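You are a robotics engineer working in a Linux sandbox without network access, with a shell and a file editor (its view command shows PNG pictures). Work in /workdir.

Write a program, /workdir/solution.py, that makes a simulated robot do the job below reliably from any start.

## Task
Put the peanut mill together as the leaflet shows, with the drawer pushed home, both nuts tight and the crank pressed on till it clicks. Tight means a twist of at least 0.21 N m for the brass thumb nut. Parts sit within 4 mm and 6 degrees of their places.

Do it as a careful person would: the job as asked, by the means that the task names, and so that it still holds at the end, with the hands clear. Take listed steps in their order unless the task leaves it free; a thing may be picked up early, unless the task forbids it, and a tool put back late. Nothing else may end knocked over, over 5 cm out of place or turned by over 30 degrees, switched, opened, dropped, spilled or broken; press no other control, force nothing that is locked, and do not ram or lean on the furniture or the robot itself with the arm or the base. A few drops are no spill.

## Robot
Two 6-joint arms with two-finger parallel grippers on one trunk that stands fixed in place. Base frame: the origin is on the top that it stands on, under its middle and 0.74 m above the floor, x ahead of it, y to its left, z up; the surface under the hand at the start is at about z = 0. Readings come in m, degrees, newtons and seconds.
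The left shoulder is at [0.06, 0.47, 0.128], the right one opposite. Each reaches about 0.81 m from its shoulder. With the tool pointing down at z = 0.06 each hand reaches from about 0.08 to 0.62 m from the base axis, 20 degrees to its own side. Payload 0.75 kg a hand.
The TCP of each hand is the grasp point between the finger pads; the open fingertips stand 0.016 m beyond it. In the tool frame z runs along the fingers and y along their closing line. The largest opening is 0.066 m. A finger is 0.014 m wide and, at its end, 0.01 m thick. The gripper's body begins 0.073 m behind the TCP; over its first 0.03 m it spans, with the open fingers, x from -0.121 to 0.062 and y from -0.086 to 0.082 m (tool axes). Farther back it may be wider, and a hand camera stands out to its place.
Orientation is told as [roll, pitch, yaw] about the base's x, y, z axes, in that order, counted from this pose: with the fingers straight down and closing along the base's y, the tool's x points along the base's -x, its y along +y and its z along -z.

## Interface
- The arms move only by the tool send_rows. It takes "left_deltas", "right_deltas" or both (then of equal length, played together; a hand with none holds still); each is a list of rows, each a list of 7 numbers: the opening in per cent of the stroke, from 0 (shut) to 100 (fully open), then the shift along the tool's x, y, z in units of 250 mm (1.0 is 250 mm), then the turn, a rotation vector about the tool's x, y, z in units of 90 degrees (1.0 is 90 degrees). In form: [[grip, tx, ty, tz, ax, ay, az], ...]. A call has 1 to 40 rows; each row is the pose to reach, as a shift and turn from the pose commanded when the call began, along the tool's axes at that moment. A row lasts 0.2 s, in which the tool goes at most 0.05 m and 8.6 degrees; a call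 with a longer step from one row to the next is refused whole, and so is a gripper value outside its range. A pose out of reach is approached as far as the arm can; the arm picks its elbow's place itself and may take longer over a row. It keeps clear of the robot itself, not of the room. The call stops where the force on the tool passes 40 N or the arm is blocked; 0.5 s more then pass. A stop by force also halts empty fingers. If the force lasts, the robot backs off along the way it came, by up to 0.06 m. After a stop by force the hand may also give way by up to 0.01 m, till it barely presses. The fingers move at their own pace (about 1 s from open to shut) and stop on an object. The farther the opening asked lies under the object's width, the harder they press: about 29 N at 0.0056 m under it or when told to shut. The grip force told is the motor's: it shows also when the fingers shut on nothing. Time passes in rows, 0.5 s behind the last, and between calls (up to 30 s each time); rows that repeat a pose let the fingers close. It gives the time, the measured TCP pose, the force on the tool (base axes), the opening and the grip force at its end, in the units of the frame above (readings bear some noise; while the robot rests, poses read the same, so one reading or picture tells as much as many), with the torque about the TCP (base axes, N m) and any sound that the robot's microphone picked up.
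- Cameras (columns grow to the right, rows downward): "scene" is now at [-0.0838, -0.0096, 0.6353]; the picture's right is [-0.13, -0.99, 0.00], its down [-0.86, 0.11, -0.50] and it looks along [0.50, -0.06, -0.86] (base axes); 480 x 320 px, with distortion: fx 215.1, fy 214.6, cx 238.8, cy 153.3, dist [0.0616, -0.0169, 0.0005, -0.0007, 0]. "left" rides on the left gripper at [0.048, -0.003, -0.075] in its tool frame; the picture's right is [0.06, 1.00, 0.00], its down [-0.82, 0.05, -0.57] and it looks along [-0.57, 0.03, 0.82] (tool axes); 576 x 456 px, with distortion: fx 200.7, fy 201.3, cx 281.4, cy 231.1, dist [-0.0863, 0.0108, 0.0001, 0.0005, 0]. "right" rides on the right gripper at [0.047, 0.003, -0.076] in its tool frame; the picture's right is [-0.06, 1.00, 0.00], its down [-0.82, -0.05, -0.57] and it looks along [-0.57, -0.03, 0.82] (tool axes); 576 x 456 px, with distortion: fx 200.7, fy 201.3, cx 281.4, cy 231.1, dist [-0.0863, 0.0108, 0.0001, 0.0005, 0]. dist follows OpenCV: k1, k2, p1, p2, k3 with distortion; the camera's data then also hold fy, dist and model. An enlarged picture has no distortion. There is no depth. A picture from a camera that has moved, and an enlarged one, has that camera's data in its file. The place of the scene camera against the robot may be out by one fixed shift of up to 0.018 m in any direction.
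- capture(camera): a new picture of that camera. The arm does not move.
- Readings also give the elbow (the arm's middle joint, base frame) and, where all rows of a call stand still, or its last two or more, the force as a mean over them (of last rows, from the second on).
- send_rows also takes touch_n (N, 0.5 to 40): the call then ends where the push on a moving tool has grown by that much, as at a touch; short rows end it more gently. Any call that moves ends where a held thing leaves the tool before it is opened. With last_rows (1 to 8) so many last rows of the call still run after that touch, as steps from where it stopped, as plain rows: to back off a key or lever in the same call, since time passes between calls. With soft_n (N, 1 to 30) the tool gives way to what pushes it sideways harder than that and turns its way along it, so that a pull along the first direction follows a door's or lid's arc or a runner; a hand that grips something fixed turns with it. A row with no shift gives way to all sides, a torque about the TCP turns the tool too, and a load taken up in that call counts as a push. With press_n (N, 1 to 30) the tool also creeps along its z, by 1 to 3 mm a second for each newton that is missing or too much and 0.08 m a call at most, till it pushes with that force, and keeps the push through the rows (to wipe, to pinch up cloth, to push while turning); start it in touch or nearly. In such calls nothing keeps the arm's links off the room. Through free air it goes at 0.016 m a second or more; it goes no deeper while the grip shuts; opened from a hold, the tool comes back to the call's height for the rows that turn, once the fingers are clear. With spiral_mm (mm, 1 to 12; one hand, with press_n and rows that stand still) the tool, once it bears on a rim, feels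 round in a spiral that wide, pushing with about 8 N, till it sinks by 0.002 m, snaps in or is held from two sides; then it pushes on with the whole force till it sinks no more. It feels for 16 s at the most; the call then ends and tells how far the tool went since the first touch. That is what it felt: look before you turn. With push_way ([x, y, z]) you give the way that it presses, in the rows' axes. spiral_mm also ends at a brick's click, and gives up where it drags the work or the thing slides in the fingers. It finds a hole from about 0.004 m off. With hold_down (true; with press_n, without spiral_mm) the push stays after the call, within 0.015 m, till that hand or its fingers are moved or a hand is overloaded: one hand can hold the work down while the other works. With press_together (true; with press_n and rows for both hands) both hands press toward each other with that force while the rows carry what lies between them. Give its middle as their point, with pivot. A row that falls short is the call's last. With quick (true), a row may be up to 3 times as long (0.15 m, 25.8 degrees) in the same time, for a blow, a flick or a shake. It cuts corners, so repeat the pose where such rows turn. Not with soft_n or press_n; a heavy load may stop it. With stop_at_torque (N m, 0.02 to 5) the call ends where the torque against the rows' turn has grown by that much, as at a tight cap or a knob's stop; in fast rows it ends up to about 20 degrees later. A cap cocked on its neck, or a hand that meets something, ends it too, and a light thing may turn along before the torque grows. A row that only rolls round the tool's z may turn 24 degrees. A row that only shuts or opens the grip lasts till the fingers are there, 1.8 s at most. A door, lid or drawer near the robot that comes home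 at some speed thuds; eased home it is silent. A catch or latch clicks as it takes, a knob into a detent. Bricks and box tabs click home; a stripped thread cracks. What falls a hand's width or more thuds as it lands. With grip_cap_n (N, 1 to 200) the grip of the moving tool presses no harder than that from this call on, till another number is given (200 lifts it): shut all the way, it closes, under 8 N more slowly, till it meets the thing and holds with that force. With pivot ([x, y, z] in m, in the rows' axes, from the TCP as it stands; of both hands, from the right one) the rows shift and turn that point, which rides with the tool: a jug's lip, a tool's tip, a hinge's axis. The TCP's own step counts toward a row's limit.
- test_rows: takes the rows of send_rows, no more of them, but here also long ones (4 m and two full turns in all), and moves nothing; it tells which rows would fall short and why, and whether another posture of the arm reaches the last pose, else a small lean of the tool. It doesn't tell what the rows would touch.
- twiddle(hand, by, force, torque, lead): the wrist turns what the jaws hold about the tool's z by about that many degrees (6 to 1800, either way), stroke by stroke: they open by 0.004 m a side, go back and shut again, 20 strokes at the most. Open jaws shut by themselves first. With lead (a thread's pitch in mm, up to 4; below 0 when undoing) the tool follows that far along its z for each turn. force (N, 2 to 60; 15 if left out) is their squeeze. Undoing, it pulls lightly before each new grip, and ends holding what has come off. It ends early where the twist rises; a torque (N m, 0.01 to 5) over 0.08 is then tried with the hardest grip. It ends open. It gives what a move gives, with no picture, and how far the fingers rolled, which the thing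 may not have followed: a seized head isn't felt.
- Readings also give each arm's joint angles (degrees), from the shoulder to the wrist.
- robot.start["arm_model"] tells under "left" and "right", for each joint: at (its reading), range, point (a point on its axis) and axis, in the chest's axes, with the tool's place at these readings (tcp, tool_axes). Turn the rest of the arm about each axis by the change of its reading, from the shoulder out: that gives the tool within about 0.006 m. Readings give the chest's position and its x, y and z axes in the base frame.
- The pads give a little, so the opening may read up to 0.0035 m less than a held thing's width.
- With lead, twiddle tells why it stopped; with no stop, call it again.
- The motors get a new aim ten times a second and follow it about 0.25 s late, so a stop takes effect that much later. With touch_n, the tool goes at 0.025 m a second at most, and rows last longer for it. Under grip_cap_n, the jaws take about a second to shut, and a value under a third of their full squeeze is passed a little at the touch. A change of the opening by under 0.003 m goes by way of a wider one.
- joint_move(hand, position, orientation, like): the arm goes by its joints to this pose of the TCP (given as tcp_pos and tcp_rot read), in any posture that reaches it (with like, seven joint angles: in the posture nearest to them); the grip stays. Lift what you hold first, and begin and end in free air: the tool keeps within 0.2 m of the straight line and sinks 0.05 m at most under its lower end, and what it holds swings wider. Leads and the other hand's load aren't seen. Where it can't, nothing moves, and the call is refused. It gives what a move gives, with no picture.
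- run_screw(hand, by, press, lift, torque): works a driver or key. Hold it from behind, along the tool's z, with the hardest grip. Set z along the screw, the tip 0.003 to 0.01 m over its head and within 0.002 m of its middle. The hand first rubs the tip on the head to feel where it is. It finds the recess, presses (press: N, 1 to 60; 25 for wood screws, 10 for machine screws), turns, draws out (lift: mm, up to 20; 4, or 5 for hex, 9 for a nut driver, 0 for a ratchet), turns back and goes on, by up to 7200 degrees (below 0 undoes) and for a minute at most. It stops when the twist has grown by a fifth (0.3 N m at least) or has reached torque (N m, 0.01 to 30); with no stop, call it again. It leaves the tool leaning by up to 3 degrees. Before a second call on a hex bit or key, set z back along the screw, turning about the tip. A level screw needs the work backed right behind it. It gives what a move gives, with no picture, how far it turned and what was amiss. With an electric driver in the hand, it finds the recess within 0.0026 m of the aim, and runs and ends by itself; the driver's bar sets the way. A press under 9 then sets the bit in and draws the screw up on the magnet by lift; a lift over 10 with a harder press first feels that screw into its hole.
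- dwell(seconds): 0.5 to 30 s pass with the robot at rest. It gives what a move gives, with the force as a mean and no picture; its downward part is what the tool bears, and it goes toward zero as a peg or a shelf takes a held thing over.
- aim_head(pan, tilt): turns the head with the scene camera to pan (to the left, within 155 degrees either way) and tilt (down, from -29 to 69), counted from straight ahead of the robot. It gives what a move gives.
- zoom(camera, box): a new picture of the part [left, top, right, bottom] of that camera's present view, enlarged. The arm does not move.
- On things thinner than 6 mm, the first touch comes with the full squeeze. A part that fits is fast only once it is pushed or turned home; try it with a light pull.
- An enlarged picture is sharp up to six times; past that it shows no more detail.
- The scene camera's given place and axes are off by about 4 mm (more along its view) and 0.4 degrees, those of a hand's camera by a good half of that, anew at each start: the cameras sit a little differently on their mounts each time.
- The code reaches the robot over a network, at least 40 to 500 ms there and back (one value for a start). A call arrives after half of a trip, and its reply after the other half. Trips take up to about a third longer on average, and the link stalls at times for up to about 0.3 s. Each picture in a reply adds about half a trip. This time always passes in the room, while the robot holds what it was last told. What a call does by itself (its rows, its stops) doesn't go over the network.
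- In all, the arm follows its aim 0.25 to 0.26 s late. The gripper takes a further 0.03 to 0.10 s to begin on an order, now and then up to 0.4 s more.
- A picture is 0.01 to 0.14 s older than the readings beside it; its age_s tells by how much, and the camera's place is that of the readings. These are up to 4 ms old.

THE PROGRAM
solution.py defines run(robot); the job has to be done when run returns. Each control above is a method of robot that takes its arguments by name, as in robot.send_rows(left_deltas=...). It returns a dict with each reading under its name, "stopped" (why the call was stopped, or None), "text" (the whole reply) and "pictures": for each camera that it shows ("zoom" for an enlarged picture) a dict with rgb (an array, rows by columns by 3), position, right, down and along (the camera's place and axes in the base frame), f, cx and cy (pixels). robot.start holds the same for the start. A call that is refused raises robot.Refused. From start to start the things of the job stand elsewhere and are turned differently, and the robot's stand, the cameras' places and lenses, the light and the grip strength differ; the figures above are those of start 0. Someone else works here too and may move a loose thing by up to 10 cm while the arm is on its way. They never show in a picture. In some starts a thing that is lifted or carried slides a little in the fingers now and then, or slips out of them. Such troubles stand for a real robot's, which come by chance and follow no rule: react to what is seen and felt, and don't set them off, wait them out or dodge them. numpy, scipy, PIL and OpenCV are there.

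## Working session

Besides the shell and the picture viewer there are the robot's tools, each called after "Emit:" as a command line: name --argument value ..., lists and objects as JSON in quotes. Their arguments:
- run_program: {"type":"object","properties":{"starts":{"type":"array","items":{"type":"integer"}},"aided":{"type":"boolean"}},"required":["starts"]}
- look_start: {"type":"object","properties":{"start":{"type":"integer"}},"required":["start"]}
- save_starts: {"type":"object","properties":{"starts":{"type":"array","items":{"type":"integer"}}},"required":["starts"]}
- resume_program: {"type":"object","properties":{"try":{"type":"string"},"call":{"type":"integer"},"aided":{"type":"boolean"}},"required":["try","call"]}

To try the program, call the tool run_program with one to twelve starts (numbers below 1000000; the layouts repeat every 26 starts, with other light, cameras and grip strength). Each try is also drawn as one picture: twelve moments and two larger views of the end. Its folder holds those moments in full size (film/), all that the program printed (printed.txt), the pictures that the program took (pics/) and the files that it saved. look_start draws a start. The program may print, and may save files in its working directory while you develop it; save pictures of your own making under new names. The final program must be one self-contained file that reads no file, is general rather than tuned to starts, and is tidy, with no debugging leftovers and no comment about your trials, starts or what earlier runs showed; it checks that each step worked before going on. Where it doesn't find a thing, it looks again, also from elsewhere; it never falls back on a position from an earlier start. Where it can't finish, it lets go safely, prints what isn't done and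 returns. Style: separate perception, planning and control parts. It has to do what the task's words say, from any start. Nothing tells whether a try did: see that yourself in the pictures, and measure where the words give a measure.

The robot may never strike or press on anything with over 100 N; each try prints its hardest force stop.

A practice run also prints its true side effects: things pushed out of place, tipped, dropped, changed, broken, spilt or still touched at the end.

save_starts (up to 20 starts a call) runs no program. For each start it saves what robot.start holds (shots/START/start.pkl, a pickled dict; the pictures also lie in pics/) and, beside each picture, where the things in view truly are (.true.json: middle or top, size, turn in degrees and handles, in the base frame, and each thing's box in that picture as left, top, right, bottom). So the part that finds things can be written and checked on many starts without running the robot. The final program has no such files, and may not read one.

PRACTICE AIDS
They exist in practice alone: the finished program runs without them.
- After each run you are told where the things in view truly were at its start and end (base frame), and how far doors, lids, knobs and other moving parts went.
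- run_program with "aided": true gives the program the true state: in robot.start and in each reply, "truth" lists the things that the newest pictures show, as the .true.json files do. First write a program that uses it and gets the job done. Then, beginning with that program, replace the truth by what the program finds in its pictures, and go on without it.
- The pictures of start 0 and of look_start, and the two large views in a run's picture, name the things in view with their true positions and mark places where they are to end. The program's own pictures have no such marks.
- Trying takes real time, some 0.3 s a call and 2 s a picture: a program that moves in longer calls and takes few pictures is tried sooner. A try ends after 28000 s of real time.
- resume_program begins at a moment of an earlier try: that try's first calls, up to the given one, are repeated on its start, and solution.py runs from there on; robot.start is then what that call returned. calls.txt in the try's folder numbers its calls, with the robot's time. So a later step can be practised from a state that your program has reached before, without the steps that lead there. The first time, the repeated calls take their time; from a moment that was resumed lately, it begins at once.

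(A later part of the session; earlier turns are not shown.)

```bash
cd /workdir; cat dev/edges.py dev/shapes.py dev/mat.py
```

```text
# ----------------------------------------------------------------------------
# Perception: fitting the outlines of known shapes to pictures
# ----------------------------------------------------------------------------
PIXEL_ORIGIN = -0.5
EDGE_STEP = 0.08
EDGE_NOISE = 2.5
GLARE = np.log(247 + TONE_FLOOR)


class View:
    """A picture with its camera; `pose` takes camera axes (right, down, along) to the working frame."""

    def __init__(self, picture, camera=None):
        self.rgb = np.asarray(picture["rgb"])[:, :, :3]
        self.camera = camera
        axes = np.c_[picture["right"], picture["down"], picture["along"]]
        self.pose = Pose(picture["position"], Rotation.from_matrix(axes).as_matrix())
        self.f = vec(picture["f"], picture.get("fy", picture["f"]))
        self.centre = vec(picture["cx"], picture["cy"])
        self.dist = np.array(picture.get("dist", np.zeros(5)), float)
        self.size = vec(self.rgb.shape[1], self.rgb.shape[0])
        self._blurred = {}

    def tones(self, sigma):
        """The blurred logarithm of the colours, in which edges do not depend on the light."""
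        sigma = round(sigma, 1)
        if sigma not in self._blurred:
            smooth = cv2.GaussianBlur(self.rgb.astype(np.float32), (0, 0), sigma)
            self._blurred[sigma] = np.log(smooth + TONE_FLOOR)
        return self._blurred[sigma]

    @cached_property
    def masks(self):
        return colour_masks(self.tones(1.0))

    def has_colour(self, uv, materials):
        """How well the picture has the materials' colours at these places."""
        column, row = np.moveaxis(np.clip(np.round(uv), 0, self.size - 1).astype(int), -1, 0)
        return self.masks[materials, row, column]

    def project(self, points):
        c = (np.asarray(points) - self.pose.p) @ self.pose.R
        xy = c[..., :2] / np.maximum(c[..., 2:], 1e-3)
        if self.dist.any():
            k1, k2, p1, p2 = self.dist[:4]
            x, y = xy[..., 0], xy[..., 1]
            r2 = np.minimum(x * x + y * y, 6.0)
            gain = 1 + k1 * r2 + k2 * r2 * r2
            xy = np.stack([x * gain + 2 * p1 * x * y + p2 * (r2 + 2 * x * x),
                           y * gain + p1 * (r2 + 2 * y * y) + 2 * p2 * x * y], -1)
        return xy * self.f + self.centre + PIXEL_ORIGIN

    def rays(self, uv):
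        K = np.array([[self.f[0], 0, self.centre[0]], [0, self.f[1], self.centre[1]], [0, 0, 1]])
        points = (np.asarray(uv, float) - PIXEL_ORIGIN).reshape(-1, 1, 2)
        xy = cv2.undistortPoints(points, K, self.dist).reshape(-1, 2)
        return unit(np.c_[xy, np.ones(len(xy))] @ self.pose.R.T)

    def shows(self, points, margin=3):
        uv = self.project(points)
        ahead = (np.asarray(points) - self.pose.p) @ self.pose.R[:, 2] > 0.015
        return ahead & np.all((uv > margin) & (uv < self.size - 1 - margin), -1)

    def sample(self, uv, sigma):
        shape = uv.shape[:-1]
        flat = uv.reshape(-1, 2).astype(np.float32)
        padded = np.zeros((-(-len(flat) // 1024) * 1024, 2), np.float32)
        padded[:len(flat)] = flat
        values = cv2.remap(self.tones(sigma), padded.reshape(-1, 1024, 2), None, cv2.INTER_LINEAR,
                           borderMode=cv2.BORDER_REPLICATE)
        return values.reshape(-1, 3)[:len(flat)].reshape(*shape, 3)


class Outline:
    """The edges of a thing that a view should show, each with the change of tone expected across it."""

    def __init__(self, view, thing, others=()):
        eye = view.pose.p
        pixel = max(np.linalg.norm(thing.pose.p - eye), 0.06) / view.f[0]
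        spacing = np.clip(2.5 * MM / pixel, 2.5, 6.0)
        pieces = [piece for solid in thing.solids for piece in solid.outline(
            thing.pose.inv()(eye), lambda length: int(np.clip(length / (pixel * spacing), 3, 90)))]
        local = np.concatenate([p for p, _ in pieces])
        tangents = np.concatenate([t for _, t in pieces])
        self.index = np.flatnonzero(view.shows(thing.pose(local)))
        local, tangents = local[self.index], tangents[self.index]
        points, along = thing.pose(local), tangents @ thing.pose.R.T
        sight = points - eye
        distance = np.linalg.norm(sight, axis=1)
        across = np.cross(unit(sight), along)
        broad = np.linalg.norm(across, axis=1) > 0.2
        across = unit(across) * (distance * 1.0 / view.f[0])[:, None]
        things = [thing, *others]
        depth_a, surface_a, material_a = cast(eye, unit(sight + across), things)
        depth_b, surface_b, material_b = cast(eye, unit(sight - across), things)
        near, far = np.minimum(depth_a, depth_b) - distance, np.maximum(depth_a, depth_b) - distance
        keep = (broad & (surface_a != surface_b) & (far > -2.5 * MM) & (np.abs(near) < 20 * MM)
                & (material_a != FINGER) & (material_b != FINGER))
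        material_a, material_b = material_a[keep], material_b[keep]
        self.view, self.index = view, self.index[keep]
        self.local, self.tangents = local[keep], tangents[keep]
        self.across = across[keep] @ thing.pose.R
        self.change = CONTRAST[material_a, material_b]
        self.signed = np.linalg.norm(self.change, axis=1) > 0
        self.weight = np.where(material_a == material_b, 0.4, 1.0)

    def __len__(self):
        return len(self.local)

    def in_picture(self, pose):
        """Pixel places and unit normals of the edge points for the thing at `pose`."""
        uv = self.view.project(pose(self.local))
        along = unit(self.view.project(pose(self.local + 1e-4 * self.tangents)) - uv)
        normal = np.c_[-along[:, 1], along[:, 0]]
        side = self.view.project(pose(self.local + self.across)) - uv
        return uv, normal * np.sign(np.sum(normal * side, 1))[:, None]

    def peaks(self, pose, reach, stride):
        """All edges that cross the normals within reach: the offsets (pixels) and strengths, zero between them.

        An edge counts as far as the tone changes in the expected way; next to glare any change counts.
        """
        uv, normal = self.in_picture(pose)
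        sigma = max(0.8, stride)
        offsets = np.arange(-reach - 2 * stride, reach + 2.01 * stride, stride)
        along = np.c_[-normal[:, 1], normal[:, 0]] * 1.5
        places = uv[:, None] + normal[:, None] * offsets[None, :, None]
        tones = sum(self.view.sample(places + k * along[:, None], sigma) for k in (-1, 0, 1)) / 3
        levels = np.exp(tones)
        slope = (levels[:, 2:] - levels[:, :-2]) / (2 * stride) * max(sigma, 1.2) * 2.5
        steep = np.linalg.norm(slope, axis=2)
        left, middle, right = steep[:, :-2], steep[:, 1:-1], steep[:, 2:]
        step = (slope / levels[:, 1:-1])[:, 1:-1]
        coloured = self.signed & (tones[..., 2].max(1) < GLARE)
        value = np.where(coloured[:, None], np.maximum(np.einsum("nkc,nc->nk", step, self.change), 0),
                         np.linalg.norm(step, axis=2)) * (middle >= left) * (middle >= right)
        bend = np.minimum(left - 2 * middle + right, -1e-6)
        return offsets[2:-2] + stride * np.clip(0.5 * (left - right) / bend, -0.5, 0.5), value

    def search(self, pose, reach):
        """The offset along each normal to the likeliest edge within reach, and its strength."""
        offsets, value = self.peaks(pose, reach, max(0.5, reach / 14))
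        merit = value / (value + EDGE_STEP) * np.exp(-0.5 * (offsets / (0.8 * reach)) ** 2)
        pick = (np.arange(len(self)), merit.argmax(1))
        return offsets[pick], value[pick]

    def jacobian(self, pose):
        """Change of the points' pixel places along their normals for each of the six nudges of the pose."""
        points, (uv, normal) = pose(self.local), self.in_picture(pose)
        shift = np.stack([np.sum((self.view.project(points + 1e-5 * axis) - uv) * normal, 1) for axis in np.eye(3)], 1)
        return np.c_[shift, np.cross(points - pose.p, shift)] / 1e-5


class Fit:
    """A fitted pose, the share of its edges that the pictures confirm, and its covariance."""

    def __init__(self, pose, support, count, covariance):
        self.pose, self.support, self.count, self.covariance = pose, support, count, covariance

    @property
    def merit(self):
        return self.support * (self.count >= 40)

    def beats(self, other, margin):
        """Whether this fit is clearly the better one, and not just because it hides most of the thing."""
        return self.support > other.support + margin and self.count > 0.6 * other.count


def certainty(value):
    return value ** 2 / (value ** 2 + EDGE_STEP ** 2)


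def fit_pose(view, thing, prior, others, reaches, start=None):
    """Refine a thing's pose against the view; `prior` is the 6 x 6 covariance about thing.pose."""
    pose = thing.pose if start is None else start
    stiffness = np.linalg.inv(prior)
    for reach in reaches:
        outline = Outline(view, thing.at(pose), others)
        if len(outline) < 3:
            return Fit(pose, 0.0, 0, prior)
        offsets, value = outline.search(pose, reach)
        J, weights = outline.jacobian(pose), outline.weight * certainty(value)
        step, drift = np.zeros(6), pose.minus(thing.pose)
        damping = stiffness * max(0, (reach / 3) ** 2 - 1)
        for scale in (1.0, 0.6, 0.4, 0.3, 0.25, 0.25):
            width = max(reach * scale, 0.6)
            w = weights / (1 + ((offsets - J @ step) / width) ** 2) ** 2 / EDGE_NOISE ** 2
            information = (J.T * w) @ J + stiffness
            step = np.linalg.solve(information + damping, J.T @ (w * offsets) - stiffness @ drift)
        pose = pose.nudged(step)
    support = np.sum(weights * (np.abs(offsets - J @ step) < 1.3)) / np.sum(outline.weight)
    return Fit(pose, support, len(outline), np.linalg.inv(information))


def spread(shift, lean, spin):
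    """A pose covariance from deviations in mm (one or three) and degrees (about level axes and z)."""
    return np.diag(np.r_[np.ones(3) * shift * MM, np.radians([lean, lean, spin])] ** 2)


def edge_scores(outline, pose, steps, blur, limit=160):
    """How well the picture shows the outline for each of the nudges `steps` of `pose`."""
    view = outline.view
    some = np.unique(np.linspace(0, len(outline) - 1, limit).astype(int))
    turns = Rotation.from_rotvec(steps[:, 3:]).as_matrix()
    origins = pose.p + steps[:, :3]
    arms, across = outline.local[some] @ pose.R.T, outline.across[some] @ pose.R.T
    points = np.einsum("kij,nj->nki", turns, arms) + origins
    uv = view.project(points)
    normal = unit(view.project(points + np.einsum("kij,nj->nki", turns, across)) - uv) * blur * 1.3
    ahead, behind = view.sample(uv + normal, blur), view.sample(uv - normal, blur)
    step = ahead - behind
    coloured = outline.signed[some, None] & (np.maximum(ahead[..., 2], behind[..., 2]) < GLARE)
    size = np.where(coloured, np.maximum(np.einsum("nkc,nc->nk", step, outline.change[some]), 0),
                    0.7 * np.linalg.norm(step, axis=2))
    return outline.weight[some] @ (size / (size + 2 * EDGE_STEP)) / outline.weight[some].sum()


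def narrow_down(score, J, prior, pixels, middle):
    """The nudges that score best: drawn widely at first, then ever closer to the best ones so far."""
    random = np.random.default_rng(0)
    metric, stiffness = J.T @ J / len(J), np.linalg.inv(prior)
    best, count = np.zeros((1, 6)), 1500
    while pixels > 1.0 or len(best) == 1:
        root = np.linalg.cholesky(np.linalg.inv(metric * 4 / pixels ** 2 + stiffness / 1.5))
        steps = np.r_[best, np.resize(best, (count, 6)) + random.standard_normal((count, 6)) @ root.T]
        scores = score(steps, pixels) - 0.002 * np.sum((steps - middle) @ stiffness * (steps - middle), 1)
        best, count, pixels = steps[np.argsort(-scores)[:40]], 800, 0.65 * pixels
    return best


def better_alignment(view, thing, prior, others, pose, reach=12, stride=0.5):
    """The pose near by at which the most points of the outline lie on some edge."""
    outline = Outline(view, thing.at(pose), others)
    if len(outline) < 8:
        return pose
    merit = (certainty(outline.peaks(pose, reach, stride)[1]) * outline.weight[:, None]).astype(np.float32)
    some = np.unique(np.linspace(0, len(outline) - 1, 400).astype(int))
    merit, J = np.pad(merit[some], ((0, 0), (8, 8))), outline.jacobian(pose)[some]

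    def score(steps, pixels):
        width = max(0.9, pixels / 5) / stride
        soft = np.max([np.roll(merit, k, 1) * np.exp(-0.5 * (k / width) ** 2) for k in range(-7, 8)], 0)
        column = np.clip(np.round((J @ steps.T + reach) / stride).astype(int) + 8, 0, merit.shape[1] - 1)
        return np.take_along_axis(soft, column, 1).sum(0) / outline.weight[some].sum()

    return pose.nudged(narrow_down(score, J, prior, 7.0, thing.pose.minus(pose))[0])


def hunt_pose(view, thing, prior, others):
    """Like fit_pose, for a pose that may be far out."""
    outline, start = Outline(view, thing, others), thing.pose
    if len(outline) < 8:
        return Fit(start, 0.0, 0, prior)
    J = outline.jacobian(start)
    pixels = np.sqrt(np.trace(J.T @ J @ prior) / len(J))
    starts = [start]
    if pixels > 4:
        steps = narrow_down(lambda steps, width: edge_scores(outline, start, steps, float(np.clip(width / 6, 1.5, 9))),
                            J, prior, 4 * pixels, 0.0)
        starts.append(fit_pose(view, thing, prior, others, (7, 4), start.nudged(steps[0])).pose)
    starts += [better_alignment(view, thing, prior, others, pose) for pose in starts]
    fits = [fit_pose(view, thing, prior, others, (4, 2), pose) for pose in starts]
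    return fit_pose(view, thing, prior, others, (2, 2), max(fits, key=lambda fit: fit.support).pose)
# ----------------------------------------------------------------------------
# Perception: the shapes of the mill's parts (mm)
# ----------------------------------------------------------------------------
# The mill's frame lies on the table under the centre pin; the drawer goes in along +x.
STUD_Y = 82.0
BODY = [box((-89.4, 69.2), (-109.4, 109.4), (2, 13.3), IRON),
        box((-55, 56.9), (-98, 98), (60.8, 73.8), WALNUT),
        Lathe([(34, 74.2), (34, 81.1), (28.8, 81.1), (28.8, 74.2)], IRON),
        Lathe([(4, 74), (4, 123), (2, 125.2), (0, 125.2)], CHROME, rims=(1,), sides=(0,))]
for side in (-1, 1):
    BODY += [box((-54.1, 54.3), (side * 42, side * 96), (13.3, 60.8), WALNUT),
             Lathe([(9.85, 74.2), (9.85, 96), (0, 96)], IRON, (0, side * STUD_Y, 0)),
             Lathe([(4, 96), (4, 108), (3, 110), (0, 110)], CHROME, (0, side * STUD_Y, 0), rims=(1, 2), sides=(0,))]

# A part's frame lies in the middle of its underside; the drawer's lies at the back of its front board.
ALONG_MINUS_X = np.array([[0, 0, -1], [0, 1, 0], [1, 0, 0]])
DRAWER = [box((-7.6, 0), (-47, 47), (0, 45), BEECH),
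          box((0, 97), (36.6, 40), (0, 39.7), BEECH), box((0, 97), (-40, -36.6), (0, 39.7), BEECH),
          box((93.6, 97), (-40, 40), (0, 39.7), BEECH), box((0, 97), (-39, 39), (0, 3), BEECH, tracked=False),
          box((0, 3.4), (-39, 39), (0, 39.7), BEECH, tracked=False),
          Lathe([(4.7, 0), (4.7, 10.7), (9.6, 14.5), (9.6, 23), (8.1, 24.5), (0, 24.5)], BRASS, (-7.6, 0, 26.2),
                ALONG_MINUS_X, rims=(2, 3))]
RING = [Lathe([(28, 0), (28, 22), (19.4, 22), (19.4, 0), (28, 0)], IRON, rims=(0, 1, 2), sides=(0,))]
SPINDLE = [Lathe([(0, 0), (17.3, 0), (17.3, 4), (9, 26), (9, 102), (6, 102), (6, 116.5), (4.5, 118), (0, 118)],
                 CHROME, rims=(1, 4, 6), sides=(2, 3, 5))]
HOPPER = [box((-28, 28), (-95, 95), (0, 4), STEEL),
          Lathe([(23.1, 4), (45, 44.8), (45, 54.8), (42, 54.8), (42, 44.8), (20.2, 4.1), (0, 4.1)], STEEL,
                rims=(2, 3, 5), sides=(0, 1))]
HOPPER += [Lathe([(4.9, 4), (4.9, 4.1), (0, 4.1)], UNKNOWN, (0, side * 82, 0), rims=(1,), sides=())
           for side in (-1, 1)]
COVER = [Lathe([(10, 0), (41, 0), (41, 6), (47, 6), (47, 10), (15, 10), (15, 26), (10, 26), (10, 0)], RED,
               rims=(3, 4, 5, 6, 7), sides=(3, 5))]
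NUT = [Lathe([(4.5, 0), (9, 0), (9, 6.3), (13.6, 6.3), (13.6, 18), (4.5, 18), (4.5, 0)], BRASS,
             rims=(0, 1, 3, 4, 5), sides=(1, 3))]
CRANK = [Lathe([(0, 0), (12.9, 0), (12.9, 19.3), (11.9, 20.3), (0, 20.3)], IRON, rims=(1, 2), sides=(1,)),
         box((-7.4, 7.4), (-77.5, 0), (13.8, 19.5), IRON),
         Lathe([(5.7, 19.5), (7.3, 28.8), (13, 42), (12.7, 49), (10, 53), (0, 54)], WALNUT, (0, -70.2, 0),
               rims=(2, 3, 4), sides=(0, 1, 2))]


@dataclass
class Shape:
    """A part's solids and what a search needs.

    That is a round mark on it, the turn after which it looks the same, and the attitudes that a fall may leave it in.
    It is best measured with pixels no finer than its grain, which blurs a knurl. Its proof is the share of its outline
    that nothing else on the table is likely to match.
    """
    solids: list
    mark: list
    mark_at: np.ndarray
    period: int
    stands_at: float = 4 * MM
    falls_to: tuple = ()
    grain: float = 0.3 * MM
    proof: float = 0.68


def tilted(axis, tilts, step):
    """The attitudes with those tilts about the part's axis, turned all round in steps."""
    return tuple(about(EZ, yaw) @ about(axis, tilt) for tilt in tilts for yaw in range(0, 360, step))


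COLLAR_MARK = [BODY[2], box((-50, 50), (-50, 50), (60.8, 73.8), WALNUT, tracked=False)]
KNOB_MARK = [Lathe([(0, 18), (8, 18), (9.5, 23), (9.5, 29), (8, 34), (0, 35)], BRASS, rims=(2, 3), sides=())]
NUT_SHAPE = Shape(NUT, NUT, vec(0, 0, 0), 0, falls_to=tilted(EY, [90], 24) + tilted(EY, [180], 360),
                  grain=0.5 * MM, proof=0.52)
SHAPES = {"body": Shape(BODY, COLLAR_MARK, vec(0, 0, 0), 360, 0.0),
          "drawer": Shape(DRAWER, KNOB_MARK, vec(-26 * MM, 0, 0), 360),
          "ring": Shape(RING, RING, vec(0, 0, 0), 0, falls_to=tilted(EY, [22], 45)),
          "spindle": Shape(SPINDLE, SPINDLE, vec(0, 0, 0), 0, falls_to=tilted(EY, [92], 10), proof=0.75),
          "hopper": Shape(HOPPER, HOPPER[1:2], vec(0, 0, 0), 180, falls_to=tilted(EX, [30], 12)),
          "near nut": NUT_SHAPE,
          "far nut": NUT_SHAPE,
          "cover": Shape(COVER, COVER, vec(0, 0, 0), 0, falls_to=tilted(EY, [25, 50], 30)),
          "crank": Shape(CRANK, CRANK[:1], vec(0, 0, 0), 360, falls_to=tilted(EY, [-85, 85], 15))}


def fingertips(gap):
    """The outlines of a hand's fingers as its own camera sees them, in the tool's frame."""
    corners = [(-1.75, 0.3, 16.8), (7.9, 0.3, 16.8), (-1.75, 3.6, 16.8), (7.9, 3.6, 16.8),
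               (-11.1, 2.3, -15), (14.8, 2.3, -15), (-11.1, 15.5, -15), (14.8, 15.5, -15)]
    return [Block([(x, side * (gap / MM / 2 + y), z) for x, y, z in corners], IRON, [(0, 1), (0, 4), (3, 7)])
            for side in (-1, 1)]


def gripper(gap):
    """The room that a hand takes up, in the tool's frame; the two fingers come first."""
    slices = [((-3, 9), (-0.3, 4.6), 17.5), ((-13, 16.5), (1.3, 17), -15), ((-28, 28), (4, 30), -48),
              ((-21, 21), (6, 30), -70)]
    fingers = [Block([(x, side * (gap / MM / 2 + y), z) for xs, ys, z in slices for x in xs for y in ys], FINGER)
               for side in (-1, 1)]
    return fingers + HAND_BODY


PINCH = vec(2.5, 0, 9) * MM
HAND_BODY = [box((-21, 21), (-86, 86), (-100, -70), FINGER), box((21, 58), (-22, 22), (-105, -66), FINGER),
             box((-45, -21), (-25, 25), (-130, -80), FINGER), box((-121, -45), (-28, 28), (-135, -86), FINGER),
             box((-35, 35), (-35, 35), (-220, -100), FINGER)]

# The robot's fixed parts: the camera's pole at the origin and the foot of an arm under its shoulder.
POLE = [Lathe([(48, 0), (48, 43), (44, 45), (44, 57), (32, 60), (32, 102), (20, 104), (20, 300)], FINGER)]
ARM_FOOT = [Lathe([(115, 0), (115, 15), (70, 20), (70, 85), (55, 90), (55, 170)], FINGER)]

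# The rough shapes of a hand and of a foot that the robot itself keeps apart.
HAND_GUARD = [box((-24, 21), (-55, 55), (-110, -36), FINGER)]
FOOT_GUARD = [Lathe([(115, 0), (115, 114), (52, 114), (52, 170)], FINGER)]
# ----------------------------------------------------------------------------
# Perception: materials
# ----------------------------------------------------------------------------
TONE_FLOOR = 18.0
UNKNOWN, FINGER, GROUND, IRON, WALNUT, BEECH, BRASS, RED, STEEL, CHROME = range(10)

# The ground is a tray or the table. Shiny and unknown materials have no colour of their own.
COLOURS = {GROUND: [(185, 180, 160), (160, 120, 75)], IRON: [(55, 55, 56)], WALNUT: [(140, 85, 48)],
           BEECH: [(150, 110, 70)], BRASS: [(170, 130, 35)], RED: [(175, 50, 42)], STEEL: [(150, 150, 146)]}


def contrast_table():
    """For each pair of materials the direction in which the tone changes between them, or zeros."""
    table = np.zeros((10, 10, 3))
    tones = {material: np.log(np.array(colours) + TONE_FLOOR) for material, colours in COLOURS.items()}
    for a in tones:
        for b in tones:
            changes = tones[a] - tones[b]
            if IRON not in (a, b):
                changes -= changes.mean(1, keepdims=True)
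            way = unit(unit(changes).sum(0))
            if np.all(changes @ way > 0.25):
                table[a, b] = way
    return table


CONTRAST = contrast_table()


def colour_masks(tones):
    """Where a picture of the table (logarithms of red, green, blue) has the colour of each material.

    The table's wood, which is the warmest of the large areas, tells the colour cast and the brightness.
    """
    warm, yellow, light = tones[..., 0] - tones[..., 1], tones[..., 1] - tones[..., 2], tones.mean(-1)
    low, high = np.percentile(warm + yellow, (60, 90))
    bare = (warm + yellow >= low) & (warm + yellow <= high)
    warm, yellow = warm + 0.23 - np.median(warm[bare]), yellow + 0.345 - np.median(yellow[bare])
    grey = (np.abs(warm - 0.03) < 0.12) & (np.abs(yellow - 0.07) < 0.14)
    wood = (warm > 0.13) & (warm < 0.5) & (yellow > 0.18) & (yellow < 0.58)
    table, tray = np.median(light[bare]), np.percentile(light, 92)
    masks = np.ones((10, *light.shape), np.float32)
    masks[IRON] = grey & (light < table - 0.12)
    masks[STEEL] = grey & (light > table - 0.3) & ((light < tray - 0.1) | (yellow < 0.08))
    masks[CHROME] = 0.4 * ((warm < 0.45) & (yellow < 0.5) & (light > table - 0.4) & (light < tray - 0.08)) * (1 + 1.5 * grey)
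    masks[WALNUT] = masks[BEECH] = wood
    masks[BRASS] = (yellow > 0.5) & (warm < 0.5)
    masks[RED] = (warm > 0.55) & (yellow < 0.3)
    return masks
```

```bash
cd /workdir; cat dev/devtail.py dev/solids.py; cat lg; cat /tmp/dry.txt
```

```text
# ============================ DEV ONLY ============================
import pickle as _pk, time as _time, traceback as _tb, base64 as _b64, zlib as _zl
np.set_printoptions(suppress=True, precision=2, linewidth=200)
class _D: calls=0; pics=0; job=None; log=open('log.txt','w'); views=[]; cur=None; truth=None
def _say(*a):
    print('[%d %.0fs]'%(_D.calls,_D.job.link.readings['clock'] if _D.job else 0),*a,file=_D.log,flush=True)
def _wrap(cls,name):
    def deco(f):
        orig=getattr(cls,name); setattr(cls,name,lambda self,*a,**k:f(orig,self,*a,**k))
    return deco
def _p6(P): return '%s %s'%((P.p*1000).round(1),np.degrees(rotvec_of(P.R)).round(1))
def _s6(s): return '%s %s'%((s[:3]*1000).round(1),np.degrees(s[3:]).round(1))
@_wrap(Link,'call')
def _(orig,self,name,**k):
    _D.calls+=1; r=orig(self,name,**k)
    if r.get('truth'): _D.truth=r['truth']
    extra=[l for l in r['text'].split('\n') if not l.startswith(('clock','left_','right_','chest','head pan','left joints','right joints'))]
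    if name not in('zoom','capture') and (extra or r['stopped']): _say('   ',name,{a:b for a,b in k.items() if 'deltas' not in a and a!='push_way'},' / '.join(extra)[:500], '' if r['stopped'] is None or r['stopped'] in r['text'] else r['stopped'])
    return r
def _held(self): return [_p6(self.belief.pose('body').inv()*self.belief.pose(n)) for n,p in self.belief.parent.items() if p==self.hand and n in SHAPES]
@_wrap(Arm,'follow')
def _(orig,self,path,touching=False,**k):
    goal=self.chain.forward(path[-1]); d=np.linalg.norm(goal.p-self.pose.p)*1000
    try: return orig(self,path,touching,**k)
    finally:
        R=self.link.readings
        _say('  move',self.hand[0],'T' if touching else ' ','%5.1f'%d,'to',(goal.p*1000).round(0),'err',_s6(self.pose.minus(goal)),'F',np.array(R[self.hand+'_force']).round(0),'gap %.1f'%(self.gap*1000),*_held(self),
             *(('dq',np.degrees(self.true_angles-path[-1]).round(2),self.friction.scale.round(2),np.degrees(self.friction.sag).round(1)) if DEV.get('dq') else ()))
@_wrap(Arm,'set_opening')
def _(orig,self,o):
    r=orig(self,o); _say('  grip',self.hand[0],'%.0f'%(o*1000),'gap %.1f'%(self.gap*1000),'force',r[self.hand+'_grip_force']); return r
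@_wrap(Arm,'twist_until')
def _(orig,self,*a,**k):
    P=self.pose; ok=orig(self,*a,**k); r=self.link.readings
    _say('  twist',self.hand[0],ok,'turned',_s6(self.pose.minus(P)),'torque',r[self.hand+'_wrist_torque'],'gap %.1f'%(self.gap*1000),r[self.hand+'_grip_force']); _nuts(self); return ok
def _nuts(arm):
    if DEV.get('nuts'):
        arm.link.call('capture',camera=arm.hand); _say('      nut',[(t['yaw'],t['tilt'],t['foot_top_z'][0]) for t in _D.truth if 'thumb' in t['name'] and np.linalg.norm(t['centre']-arm.pose.p)<.04])
@_wrap(Arm,'roll')
def _(orig,self,*a,**k):
    t=self.link.readings['clock']; tw=orig(self,*a,**k); r=self.link.readings
    _say('  roll',self.hand[0],[round(x[0]) for x in a[1:]],'pinch',_p6(self.belief.pose('body').inv()*self.pose*Pose(PINCH*EZ,TOOL_DOWN)),'F',np.array(r[self.hand+'_force']).round(0),'gap %.1f'%(self.gap*1000),r[self.hand+'_grip_force'],'%.1fs'%(r['clock']-t)); _nuts(self)
def _flush():
    if _D.cur is not None: cv2.imwrite('v%03d.jpg'%_D.cur[2],_D.cur[1]); _D.cur=None
@_wrap(Sight,'picture')
def _(orig,self,*a,**k):
    _flush(); v=orig(self,*a,**k); v.number=_D.calls
    _D.views.append((_D.calls,v.camera,_pk.dumps(_state(_D.job))))
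    return v
_hunt=hunt_pose; _last=[]
def hunt_pose(*a,**k):
    f=_hunt(*a,**k); _last.append(f); return f
@_wrap(Sight,'measure')
def _(orig,self,view,name,slack=None,*a,**kw):
    before=self.belief.pose(view.camera).inv()*self.belief.pose(name); _last.clear(); t=_time.time()
    ok=orig(self,view,name,slack,*a,**kw)
    cam=self.belief.pose(view.camera); view.pose=cam; now=self.belief.pose(name); step=now.minus(cam*before)
    rel='' if name in HANDS or name=='body' or not self.belief.knows('body') else 'in mill '+_p6(self.belief.pose('body').inv()*now)
    _say(' see',view.camera[:5],name,'OK' if ok else 'FAIL',' '.join('%.2f/%d'%(f.support,f.count) for f in _last),'moved',_s6(step),rel,'f%.0f %.1fs'%(view.f[0],_time.time()-t))
    if _D.cur is None or _D.cur[0] is not view:
        _flush(); _D.cur=[view,cv2.resize(view.rgb[:,:,::-1].copy(),None,fx=1.5,fy=1.5,interpolation=cv2.INTER_CUBIC),view.number]
    th=Thing(fingertips(self.link.gap(name)),now) if name in HANDS else self.thing(name)
    o=Outline(view,th,self.things(name))
    if len(o):
        for p in (o.in_picture(now)[0]+.5)*1.5-.5: cv2.circle(_D.cur[1],(int(p[0]*16),int(p[1]*16)),14,((255,255,0) if name=='body' else (0,255,0)) if ok else (0,0,255),-1,cv2.LINE_AA,4)
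    return ok
@_wrap(Sight,'tell_apart')
def _(orig,self,hand,name,suspects,*parent):
    global hunt_pose
    keep=hunt_pose; fits=[]
    def hunt_pose(*a): f=keep(*a); fits.append(f); return f
    try: return orig(self,hand,name,suspects,*parent)
    finally:
        hunt_pose=keep; _pk.dump([(t.pose.p,t.pose.R) for t in suspects],open('suspects%d.pkl'%_D.calls,'wb'))
        _say(' apart',name,(suspects[0].middle*1000).round(),' '.join('%.2f/%.0f'%(f.support,f.pose.lean) for f in sorted(fits[:len(suspects)],key=lambda f:-f.support)))
@_wrap(Planner,'way_to_right')
def _(orig,self,name,*a):
    hand,grasp,place=orig(self,name,*a); _say(' righting',hand,*[np.degrees(self.chains[hand].natural(p*grasp.tool)).round() for p in (self.belief.pose(name),place)],_p6(place)); return hand,grasp,place
def _state(job):
    b=job.belief
    return dict(x=b.x,P=b.P,slots=b.slots,nominal={k:(v.p,v.R) for k,v in b.nominal.items()},parent=b.parent,angles=b.angles,
                arms={h:(a.aim,a.opening,a.sense,vars(a.friction)) for h,a in job.arms.items()},gaps={h:job.link.gap(h) for h in HANDS},calls=_D.calls,
                extra={k:v for k,v in vars(job).items() if k not in('link','belief','sight','planner','arms','grasp','taken_from')},taken=job.taken_from and (job.taken_from.p,job.taken_from.R),
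                grasp=job.grasp and {**vars(job.grasp),'tool':(job.grasp.tool.p,job.grasp.tool.R)})
def _restore(job,s):
    b=job.belief; b.x,b.P,b.slots,b.parent,b.angles=s['x'],s['P'],s['slots'],s['parent'],s['angles']; b.nominal={k:Pose(*v) for k,v in s['nominal'].items()}
    for h,v in s['arms'].items():
        a=job.arms[h]; a.aim,a.opening=v[:2]
        if len(v)>2: a.sense=v[2]; vars(a.friction).update(v[3] if 'scale' in v[3] else {})
    if s.get('grasp'): job.grasp=Grasp(**{**s['grasp'],'tool':Pose(*s['grasp']['tool'])})
    job.taken_from=s.get('taken') and Pose(*s['taken'])
    _D.calls=s['calls']; vars(job).update(s['extra'])
    if 'homes' not in s['extra']: job.homes=DEV.get('homes') or {}
    if 'calibrated' not in s['extra']: job.calibrated=set(HANDS)
def checkpoint(label):
    st={k:v for k,v in _D.start.items() if k!='truth'}; st['pictures']={c:{**p,'rgb':np.zeros_like(p['rgb'])} for c,p in st['pictures'].items()}
    open('ck%d.bin'%_D.calls,'wb').write(_zl.compress(_pk.dumps((st,_state(_D.job))))); _say('=== checkpoint',_D.calls,label,'offsets',*[np.degrees(_D.job.belief.joint_error(h)).round(1) for h in HANDS])
def truth(*names):
    names=[" nut" if n=="nut" else n for n in names]
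    for t in _D.truth or []:
        if any(n in t['name'] for n in names): _say('   truth',{k:v for k,v in t.items() if k not in('box','size')})
@_wrap(Job,'__init__')
def _(orig,self,robot):
    if DEV.get('state'):
        st,s=_pk.loads(_zl.decompress(_b64.b64decode(DEV['state']))); now=robot.start; robot.start=st; _D.start=st
        orig(self,robot); _D.job=self; _restore(self,s)
        if 'clock' in now: self.link.readings=now
        else: self.link.readings=robot.dwell(seconds=0.5); _D.calls+=1
    else:
        _D.start=robot.start; orig(self,robot); _D.job=self
for _n in DEV.get('trace',()):
    def _mk(n):
        @_wrap(Job,n)
        def _(orig,self,*a,**k):
            if n in DEV.get('marks',()): checkpoint('%s %s'%(n,[x for x in a if isinstance(x,str)]))
            else: _say('---',n,[x for x in a if isinstance(x,str)])
            if n=='recover' and _D.truth:
                self.link.call('capture',camera='scene'); truth(a[0].split()[-1])
            try: return orig(self,*a,**k)
            except Trouble as e: _say('!!! trouble in',n,':',e); raise
    if hasattr(Job,_n): _mk(_n)
@_wrap(Job,'attempt')
def _(orig,self,step,name):
    if name in self.done: self.done.remove(name); return
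    return orig(self,step,name)
_run=globals().get('trial',run)
def run(robot):
    t=_time.time()
    try: _run(robot)
    except Exception as e: _say(repr(e) if isinstance(e,Trouble) else _tb.format_exc()); print(_tb.format_exc()[-200:])
    finally:
        _flush()
        if _D.job: checkpoint('end')
        _pk.dump(_D.views,open('views.pkl','wb')); _say('real time %.0f'%(_time.time()-t))
# ----------------------------------------------------------------------------
# Perception: solids that can be ray-cast and outlined
# ----------------------------------------------------------------------------
class Block:
    """A convex solid given by its corners (mm)."""

    def __init__(self, corners, material, lines=()):
        self.corners = np.array(corners, float) * MM
        self.material = material
        self.lines = [(self.corners[a], self.corners[b]) for a, b in lines]
        self.planes = np.unique(np.round(ConvexHull(self.corners).equations, 7), axis=0)

    def hit(self, origin, rays):
        """Distance along each ray to the surface (inf for a miss), and the face that is met."""
        slope = rays @ self.planes[:, :3].T
        height = self.planes[:, :3] @ origin + self.planes[:, 3]
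        t = -height / np.where(np.abs(slope) < 1e-12, 1e-12, slope)
        entries = np.where(slope < 0, t, -np.inf)
        enter, leave = entries.max(1), np.where(slope >= 0, t, np.inf).min(1)
        return np.where((enter < leave) & (enter > 0), enter, np.inf), entries.argmax(1)

    def outline(self, eye, count):
        """Points on the edges, with their tangents."""
        for a, b in self.lines:
            n = count(np.linalg.norm(b - a))
            yield a + np.outer((np.arange(n) + 0.5) / n, b - a), np.tile(unit(b - a), (n, 1))

    def cloud(self, spacing):
        """Points on the faces of the solid's bounding box."""
        low, high = self.corners.min(0), self.corners.max(0)
        ticks = [np.linspace(a, b, int((b - a) / spacing) + 2) for a, b in zip(low, high)]
        grid = np.stack(np.meshgrid(*ticks), -1).reshape(-1, 3)
        return grid[np.any((grid == low) | (grid == high), 1)]

    def distance(self, points):
        """A lower bound of each point's distance from the solid, negative inside it."""
        return (points @ self.planes[:, :3].T + self.planes[:, 3]).max(1)


def box(x, y, z, material, tracked=True):
    corners = [(a, b, c) for a in x for b in y for c in z]
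    lines = [(i, i | bit) for i in range(8) for bit in (1, 2, 4) if not i & bit]
    return Block(corners, material, lines if tracked else ())


class Lathe:
    """A solid of revolution given by a profile of (radius, height) pairs (mm)."""

    def __init__(self, profile, material, at=(0, 0, 0), axes=None, rims=None, sides=None):
        self.profile = np.array(profile, float) * MM
        self.material = material
        self.frame = Pose(vec(*at) * MM, axes)
        self.rims = range(len(profile)) if rims is None else rims
        self.sides = range(len(profile) - 1) if sides is None else sides

    def hit(self, origin, rays):
        o, d = self.frame.inv()(origin), rays @ self.frame.R
        best, face = np.full(len(d), np.inf), np.zeros(len(d), int)
        dz = np.where(np.abs(d[:, 2]) < 1e-9, 1e-9, d[:, 2])
        flat, inward, offset = d[:, 0] ** 2 + d[:, 1] ** 2, d[:, :2] @ o[:2], o[:2] @ o[:2]
        for k, ((r0, z0), (r1, z1)) in enumerate(zip(self.profile[:-1], self.profile[1:])):
            if abs(z1 - z0) < 1e-7:
                t = (z0 - o[2]) / dz
                r2 = offset + 2 * t * inward + t * t * flat
                roots = [(t, (r2 >= min(r0, r1) ** 2) & (r2 <= max(r0, r1) ** 2))]
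            else:
                slope = (r1 - r0) / (z1 - z0)
                r_eye = r0 + slope * (o[2] - z0)
                a = flat - (slope * dz) ** 2 + 1e-14
                b = inward - r_eye * slope * dz
                disc = b * b - a * (offset - r_eye ** 2)
                roots = []
                for sign in (-1, 1):
                    t = (-b + sign * np.sqrt(np.abs(disc))) / a
                    z = o[2] + t * dz
                    roots.append((t, (disc >= 0) & (z >= min(z0, z1)) & (z <= max(z0, z1))))
            for t, valid in roots:
                nearer = valid & (t > 0) & (t < best)
                best[nearer], face[nearer] = t[nearer], k
        return best, face

    def outline(self, eye, count):
        for r, z in self.profile[list(self.rims)]:
            if r > 1e-4:
                n = count(2 * np.pi * r)
                angle = (np.arange(n) + 0.5) * 2 * np.pi / n
                c, s = np.cos(angle), np.sin(angle)
                yield self.frame(np.c_[r * c, r * s, np.full(n, z)]), np.c_[-s, c, 0 * s] @ self.frame.R.T
        e = self.frame.inv()(eye)
        for k in self.sides:
            (r0, z0), (r1, z1) = self.profile[k:k + 2]
            if abs(z1 - z0) < 1.5 * MM:
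                continue
            cosine = (r0 + (r1 - r0) / (z1 - z0) * (e[2] - z0)) / (np.hypot(*e[:2]) + 1e-9)
            if abs(cosine) < 0.98:
                for sign in (-1, 1):
                    angle = np.arctan2(e[1], e[0]) + sign * np.arccos(cosine)
                    out = vec(np.cos(angle), np.sin(angle), 0)
                    a, b = self.frame(out * r0 + EZ * z0), self.frame(out * r1 + EZ * z1)
                    n = count(np.linalg.norm(b - a))
                    yield a + np.outer((np.arange(n) + 0.5) / n, b - a), np.tile(unit(b - a), (n, 1))

    def cloud(self, spacing):
        circles = []
        for a, b in zip(self.profile[:-1], self.profile[1:]):
            for r, z in np.linspace(a, b, int(np.linalg.norm(b - a) / spacing) + 2):
                angle = np.linspace(0, 2 * np.pi, int(2 * np.pi * r / spacing) + 4, endpoint=False)
                circles.append(np.c_[r * np.cos(angle), r * np.sin(angle), np.full(len(angle), z)])
        return self.frame(np.concatenate(circles))


class Thing:
    """Solids at a pose."""

    def __init__(self, solids, pose):
        self.solids, self.pose = solids, pose

    def at(self, pose):
        return Thing(self.solids, pose)

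    def cloud(self, spacing):
        return self.pose(np.concatenate([solid.cloud(spacing) for solid in self.solids]))

    @cached_property
    def middle(self):
        points = self.cloud(20 * MM)
        return (points.min(0) + points.max(0)) / 2


def cast(eye, rays, things):
    """For each ray the distance to the first surface, that surface's number and its material."""
    depth, surface = np.full(len(rays), np.inf), np.full(len(rays), -1)
    material = np.full(len(rays), GROUND)
    number = 0
    for thing in things:
        origin, local = thing.pose.inv()(eye), rays @ thing.pose.R
        for solid in thing.solids:
            t, face = solid.hit(origin, local)
            nearer = t < depth
            depth[nearer], surface[nearer] = t[nearer], number + face[nearer]
            material[nearer] = solid.material
            number += 100
    return depth, surface, material
#!/bin/bash
# lg run from to [width] : compact log
f=$(ls -d /workdir/runs/$1/log.txt /workdir/runs/$1*/log.txt 2>/dev/null | head -1)
sed 's/  */ /g; s/\[ /[/g; s/ \]/]/g; s/-0\. /0 /g; s/\([0-9]\)\. /\1 /g; s/\([0-9]\)\.\]/\1]/g; s/ f[0-9]* [0-9.]*s$//' $f | { [ -z "$DQ" ] && sed 's/ dq .*//' || cat; } | awk -v a=${2:-0} -v b=${3:-99999} '{ if (match($0,/^\[[0-9]+ /)) n=substr($0,2,RLENGTH-2)+0; if (n>=a && n<=b) print }' | cut -c1-${4:-200}
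```

```bash
sleep 240; cat /tmp/dry.txt; cat /workdir/dev/dry.py
```

```text
0 st0 [233.  69.] 0 ok ['drawer body 24 fing -3 pole 17', 'ring body 20 fing 2 pole 100', 'ldra c0.2 g30 y+38 l12', 'rspi c0.0 g10', 'lnea c0.0 g30 l0', 'lfar c0.0 g30 l0', 'rfar[ 95. -30.] c0.6 g10 l0']
1 st1 [246.  62.] 13 ok ['drawer body 13 fing -3 pole 12', 'ring body 18 fing 1 pole 100', 'ldra c0.0 g25 y+38 l0', 'rspi c0.2 g12', 'lnea c0.0 g30 l0', 'lfar c0.1 g13 l0', 'rfar[105.   0.] c0.2 g11 l0']
2 st2 [254.  35.] -9 ok ['drawer body 13 fing -3 pole 9', 'ring body 25 fing 2 pole 100', 'ldra c0.3 g30 y-38 l0', 'rspi c0.0 g11', 'lnea c0.0 g27 l0', 'lfar c0.6 g11 l12', 'rfar[ 95. -45.] c0.6 g30 l0']
3 st3 [236.  29.] -5 ok ['drawer body 13 fing -3 pole 9', 'ring body 25 fing 2 pole 100', 'ldra c0.3 g30 y-38 l0', 'rspi c0.0 g11', 'lnea c0.0 g30 l0', 'lfar c0.2 g17 l0', 'rfar[ 95. -30.] c0.6 g10 l0']
4 st4 [233.  72.] -3 ok ['drawer body 22 fing -3 pole 18', 'ring body 20 fing 2 pole 100', 'ldra c0.2 g20 y+38 l12', 'rspi c0.0 g20', 'lnea c0.0 g30 l0', 'lfar c0.3 g10 l0', 'rfar[100.   0.] c0.8 g8 l0']
5 st5 [217.  45.] 8 ok ['drawer body 6 fing -3 pole 12', 'ring body 24 fing 2 pole 100', 'far nut body 8 fing 5 pole 100', 'ldra c0.5 g30 y-38 l12', 'rspi c0.0 g12', 'lnea c0.0 g30 l0', 'lfar c0.1 g13 l0', 'rfar[ 90. -45.] c1.9 g30 l0']
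6 st6 [244.  58.] -9 ok ['drawer body 25 fing -3 pole 25', 'ring body 18 fing 2 pole 100', 'ldra c0.2 g30 y+38 l12', 'rspi c0.0 g9', 'lnea c0.0 g30 l0', 'lfar c0.1 g19 l0', 'rfar[100.   0.] c0.6 g8 l0']
7 st7 [248.  35.] -10 ok ['drawer body 28 fing -3 pole 22', 'ring body 24 fing 2 pole 100', 'ldra c0.2 g30 y+38 l12', 'rspi c0.0 g11', 'lnea c0.0 g30 l0', 'lfar c0.1 g29 l0', 'rfar[100.  30.] c0.2 g12 l0']
8 st8 [251.  63.] -6 ok ['drawer body 13 fing -3 pole 8', 'ring body 25 fing 2 pole 100', 'ldra c0.3 g30 y-38 l0', 'rspi c0.0 g24', 'lnea c0.0 g30 l0', 'lfar c0.2 g12 l0', 'rfar[100.   0.] c0.5 g8 l0']
9 st9 [244.  49.] -13 ok ['drawer body 20 fing -3 pole 23', 'ring body 24 fing 2 pole 100', 'ldra c0.2 g10 y+38 l12', 'rspi c0.0 g11', 'lnea c0.0 g30 l0', 'lfar c0.2 g11 l0', 'rfar[95. 30.] c0.6 g10 l0']
10 st10 [243.  55.] -15 ok ['drawer body 17 fing -3 pole 29', 'ring body 17 fing 1 pole 100', 'ldra c0.5 g30 y-38 l12', 'rspi c0.0 g10', 'lnea c0.0 g30 l0', 'lfar c0.1 g21 l0', 'rfar[100.   0.] c0.6 g8 l0']
11 st11 [237.  34.] 1 ok ['drawer body 17 fing -3 pole 13', 'ring body 26 fing 2 pole 100', 'ldra c0.2 g30 y+38 l12', 'rspi c0.0 g11', 'lnea c0.0 g13 l0', 'lfar c0.7 g9 l12', 'rfar[ 95. -30.] c0.6 g10 l0']
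12 st12 [229.  60.] -10 ok ['drawer body 13 fing -3 pole 15', 'ring body 17 fing 2 pole 100', 'ldra c0.3 g30 y-38 l0', 'rspi c0.0 g16', 'lnea c0.0 g30 l0', 'lfar c0.6 g13 l12', 'rfar[ 90. -45.] c1.9 g30 l0']
"""dry run: perfect kinematics and sight, random layouts; reports planning troubles and least clearances"""
import sys; sys.path.insert(0,"/workdir/dev"); from fake import *
import off, traceback
def truejob(st):
    f=Fake(st); job=Job(f)
    for n,p in f.truth:
        if n=='near nut' and job.belief.knows(n): n='far nut'
        job.belief.put(n,p,spread(1,1,1))
    return job
class V:
    def has_colour(s,uv,m): return np.ones(uv.shape[:-1])
    def project(s,p): return np.asarray(p)[...,:2]
def make(st,mill=None,moves={}):
    job=truejob(st); b=job.belief; job.link.readings=dict(job.link.readings); job.log=[]; job.step=None
    if mill is not None: b.put('body',mill,spread(1,1,1))
    for n,p in moves.items(): b.put(n,p,spread(1,1,1))
    S=job.sight; S.picture=lambda *a,**k:V(); S.measure=lambda *a,**k:True; S.take_stock=lambda *a,**k:[]
    for hand,arm in job.arms.items():
        def gap(arm=arm,hand=hand):
            job.link.readings[hand+'_finger_gap']=max(arm.opening,job.grasp.width if job.grasp and (job.load(hand) or job.gripping==hand) else 0)
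        def follow(path,touching=False,arm=arm,hand=hand,gap=gap):
            gap(); load=job.load(hand); P=job.planner; obs=P.obstacles(hand,load,job.step)
            for q in path[::-3][::-1]:
                if load and touching and job.step!=None and b.pose(load).p[2]<0.0005 and b.pose(load).p[0]<.17 and load!='drawer': break
                b.angles[hand]=q; pose=arm.pose; sol=gripper(arm.gap)
                body=P.clearance(sol[2:],pose,obs); fing=P.clearance(sol[:2],pose,obs)
                pole=P.clearance([Block(s.cloud(10*MM)/MM,UNKNOWN) for s in (DRAWER[0],DRAWER[-1])],b.pose(load),P.fixtures) if load=='drawer' else .1
                job.log.append((job.step,hand,body,fing,pole,np.degrees(q)))
            if job.step=='crank' and load and job.level('crank')<.181: job.link.sounds='click'
        def set_opening(o,arm=arm,hand=hand,gap=gap):
            arm.opening=o; job.gripping=hand if o==0 and sys._getframe(1).f_code.co_name=='lift' else None; gap()
        arm.follow=follow; arm.set_opening=set_opening
    job.gripping=None
    def screw(hand,name,side):
        arm=job.arms[hand]; seat=SEATS[name].place
        for az in (STROKE/2,-STROKE/2,0): arm.glide(b.pose('body')*seat*nut_grasp(-90*side+az).tool)
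        b.put(name,b.pose('body')*seat,spread(1,1,1),'body')
    job.screw=screw; lift=job.lift; job.picks=[]
    def lift2(hand,name,g):
        t=b.pose(name)*g.tool; P=job.planner
        job.picks.append('%s%s%s c%.1f g%.0f%s'%(hand[0],name[:3],(t.p[:2]*1000).round() if abs(t.p[1])<.07 else '',P.grasp_cost(hand,g,b.pose(name),P.obstacles(hand,name)),1000*P.clearance(HAND_GUARD,t,P.guards),' y%+.0f l%.0f'%(g.tool.p[1]*1000,180-t.lean) if name=='drawer' else ' l%.0f'%(180-t.lean) if 'nut' in name else '')); lift(hand,name,g)
    job.lift=lift2
    def attempt(step,name):
        job.step=name; step(name)
    job.attempt=attempt
    return job
def report(job):
    out=[]
    for st in dict.fromkeys(l[0] for l in job.log):
        L=np.array([l[2:5] for l in job.log if l[0]==st])*1000; m=L.min(0)
        if m[0]<8 or m[1]<2 or m[2]<4: out.append('%s body %.0f fing %.0f pole %.0f'%(st,*m))
    return out
def one(seed):
    import io,contextlib
    r=np.random.default_rng(seed); st=STARTS[r.integers(len(STARTS))]
    mill=None if seed<13 else upright((r.uniform(.21,.26),r.uniform(.022,.08),0),r.uniform(-16,16))
    if seed<13: st=seed
    job=make(st,mill); o=io.StringIO()
    try:
        with contextlib.redirect_stdout(o): job.assemble()
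    except Exception: o.write(traceback.format_exc()[-400:])
    m=job.belief.pose('body')
    return '%d st%d %s %.0f %s %s'%(seed,st,(m.p[:2]*1000).round(),m.yaw,o.getvalue().strip().replace('The mill is put together.','ok'),report(job)+[p for p in job.picks if 'dra' in p or 'nea' in p or 'far' in p or 'g30' not in p or 'c0' not in p])
if __name__=='__main__':
    from multiprocessing import Pool
    with Pool(os.cpu_count()) as p:
        for s in p.imap(one,map(int,sys.argv[1].split(",")) if "," in sys.argv[1] else range(int(sys.argv[1]),int(sys.argv[2]))): print(s,flush=True)
```

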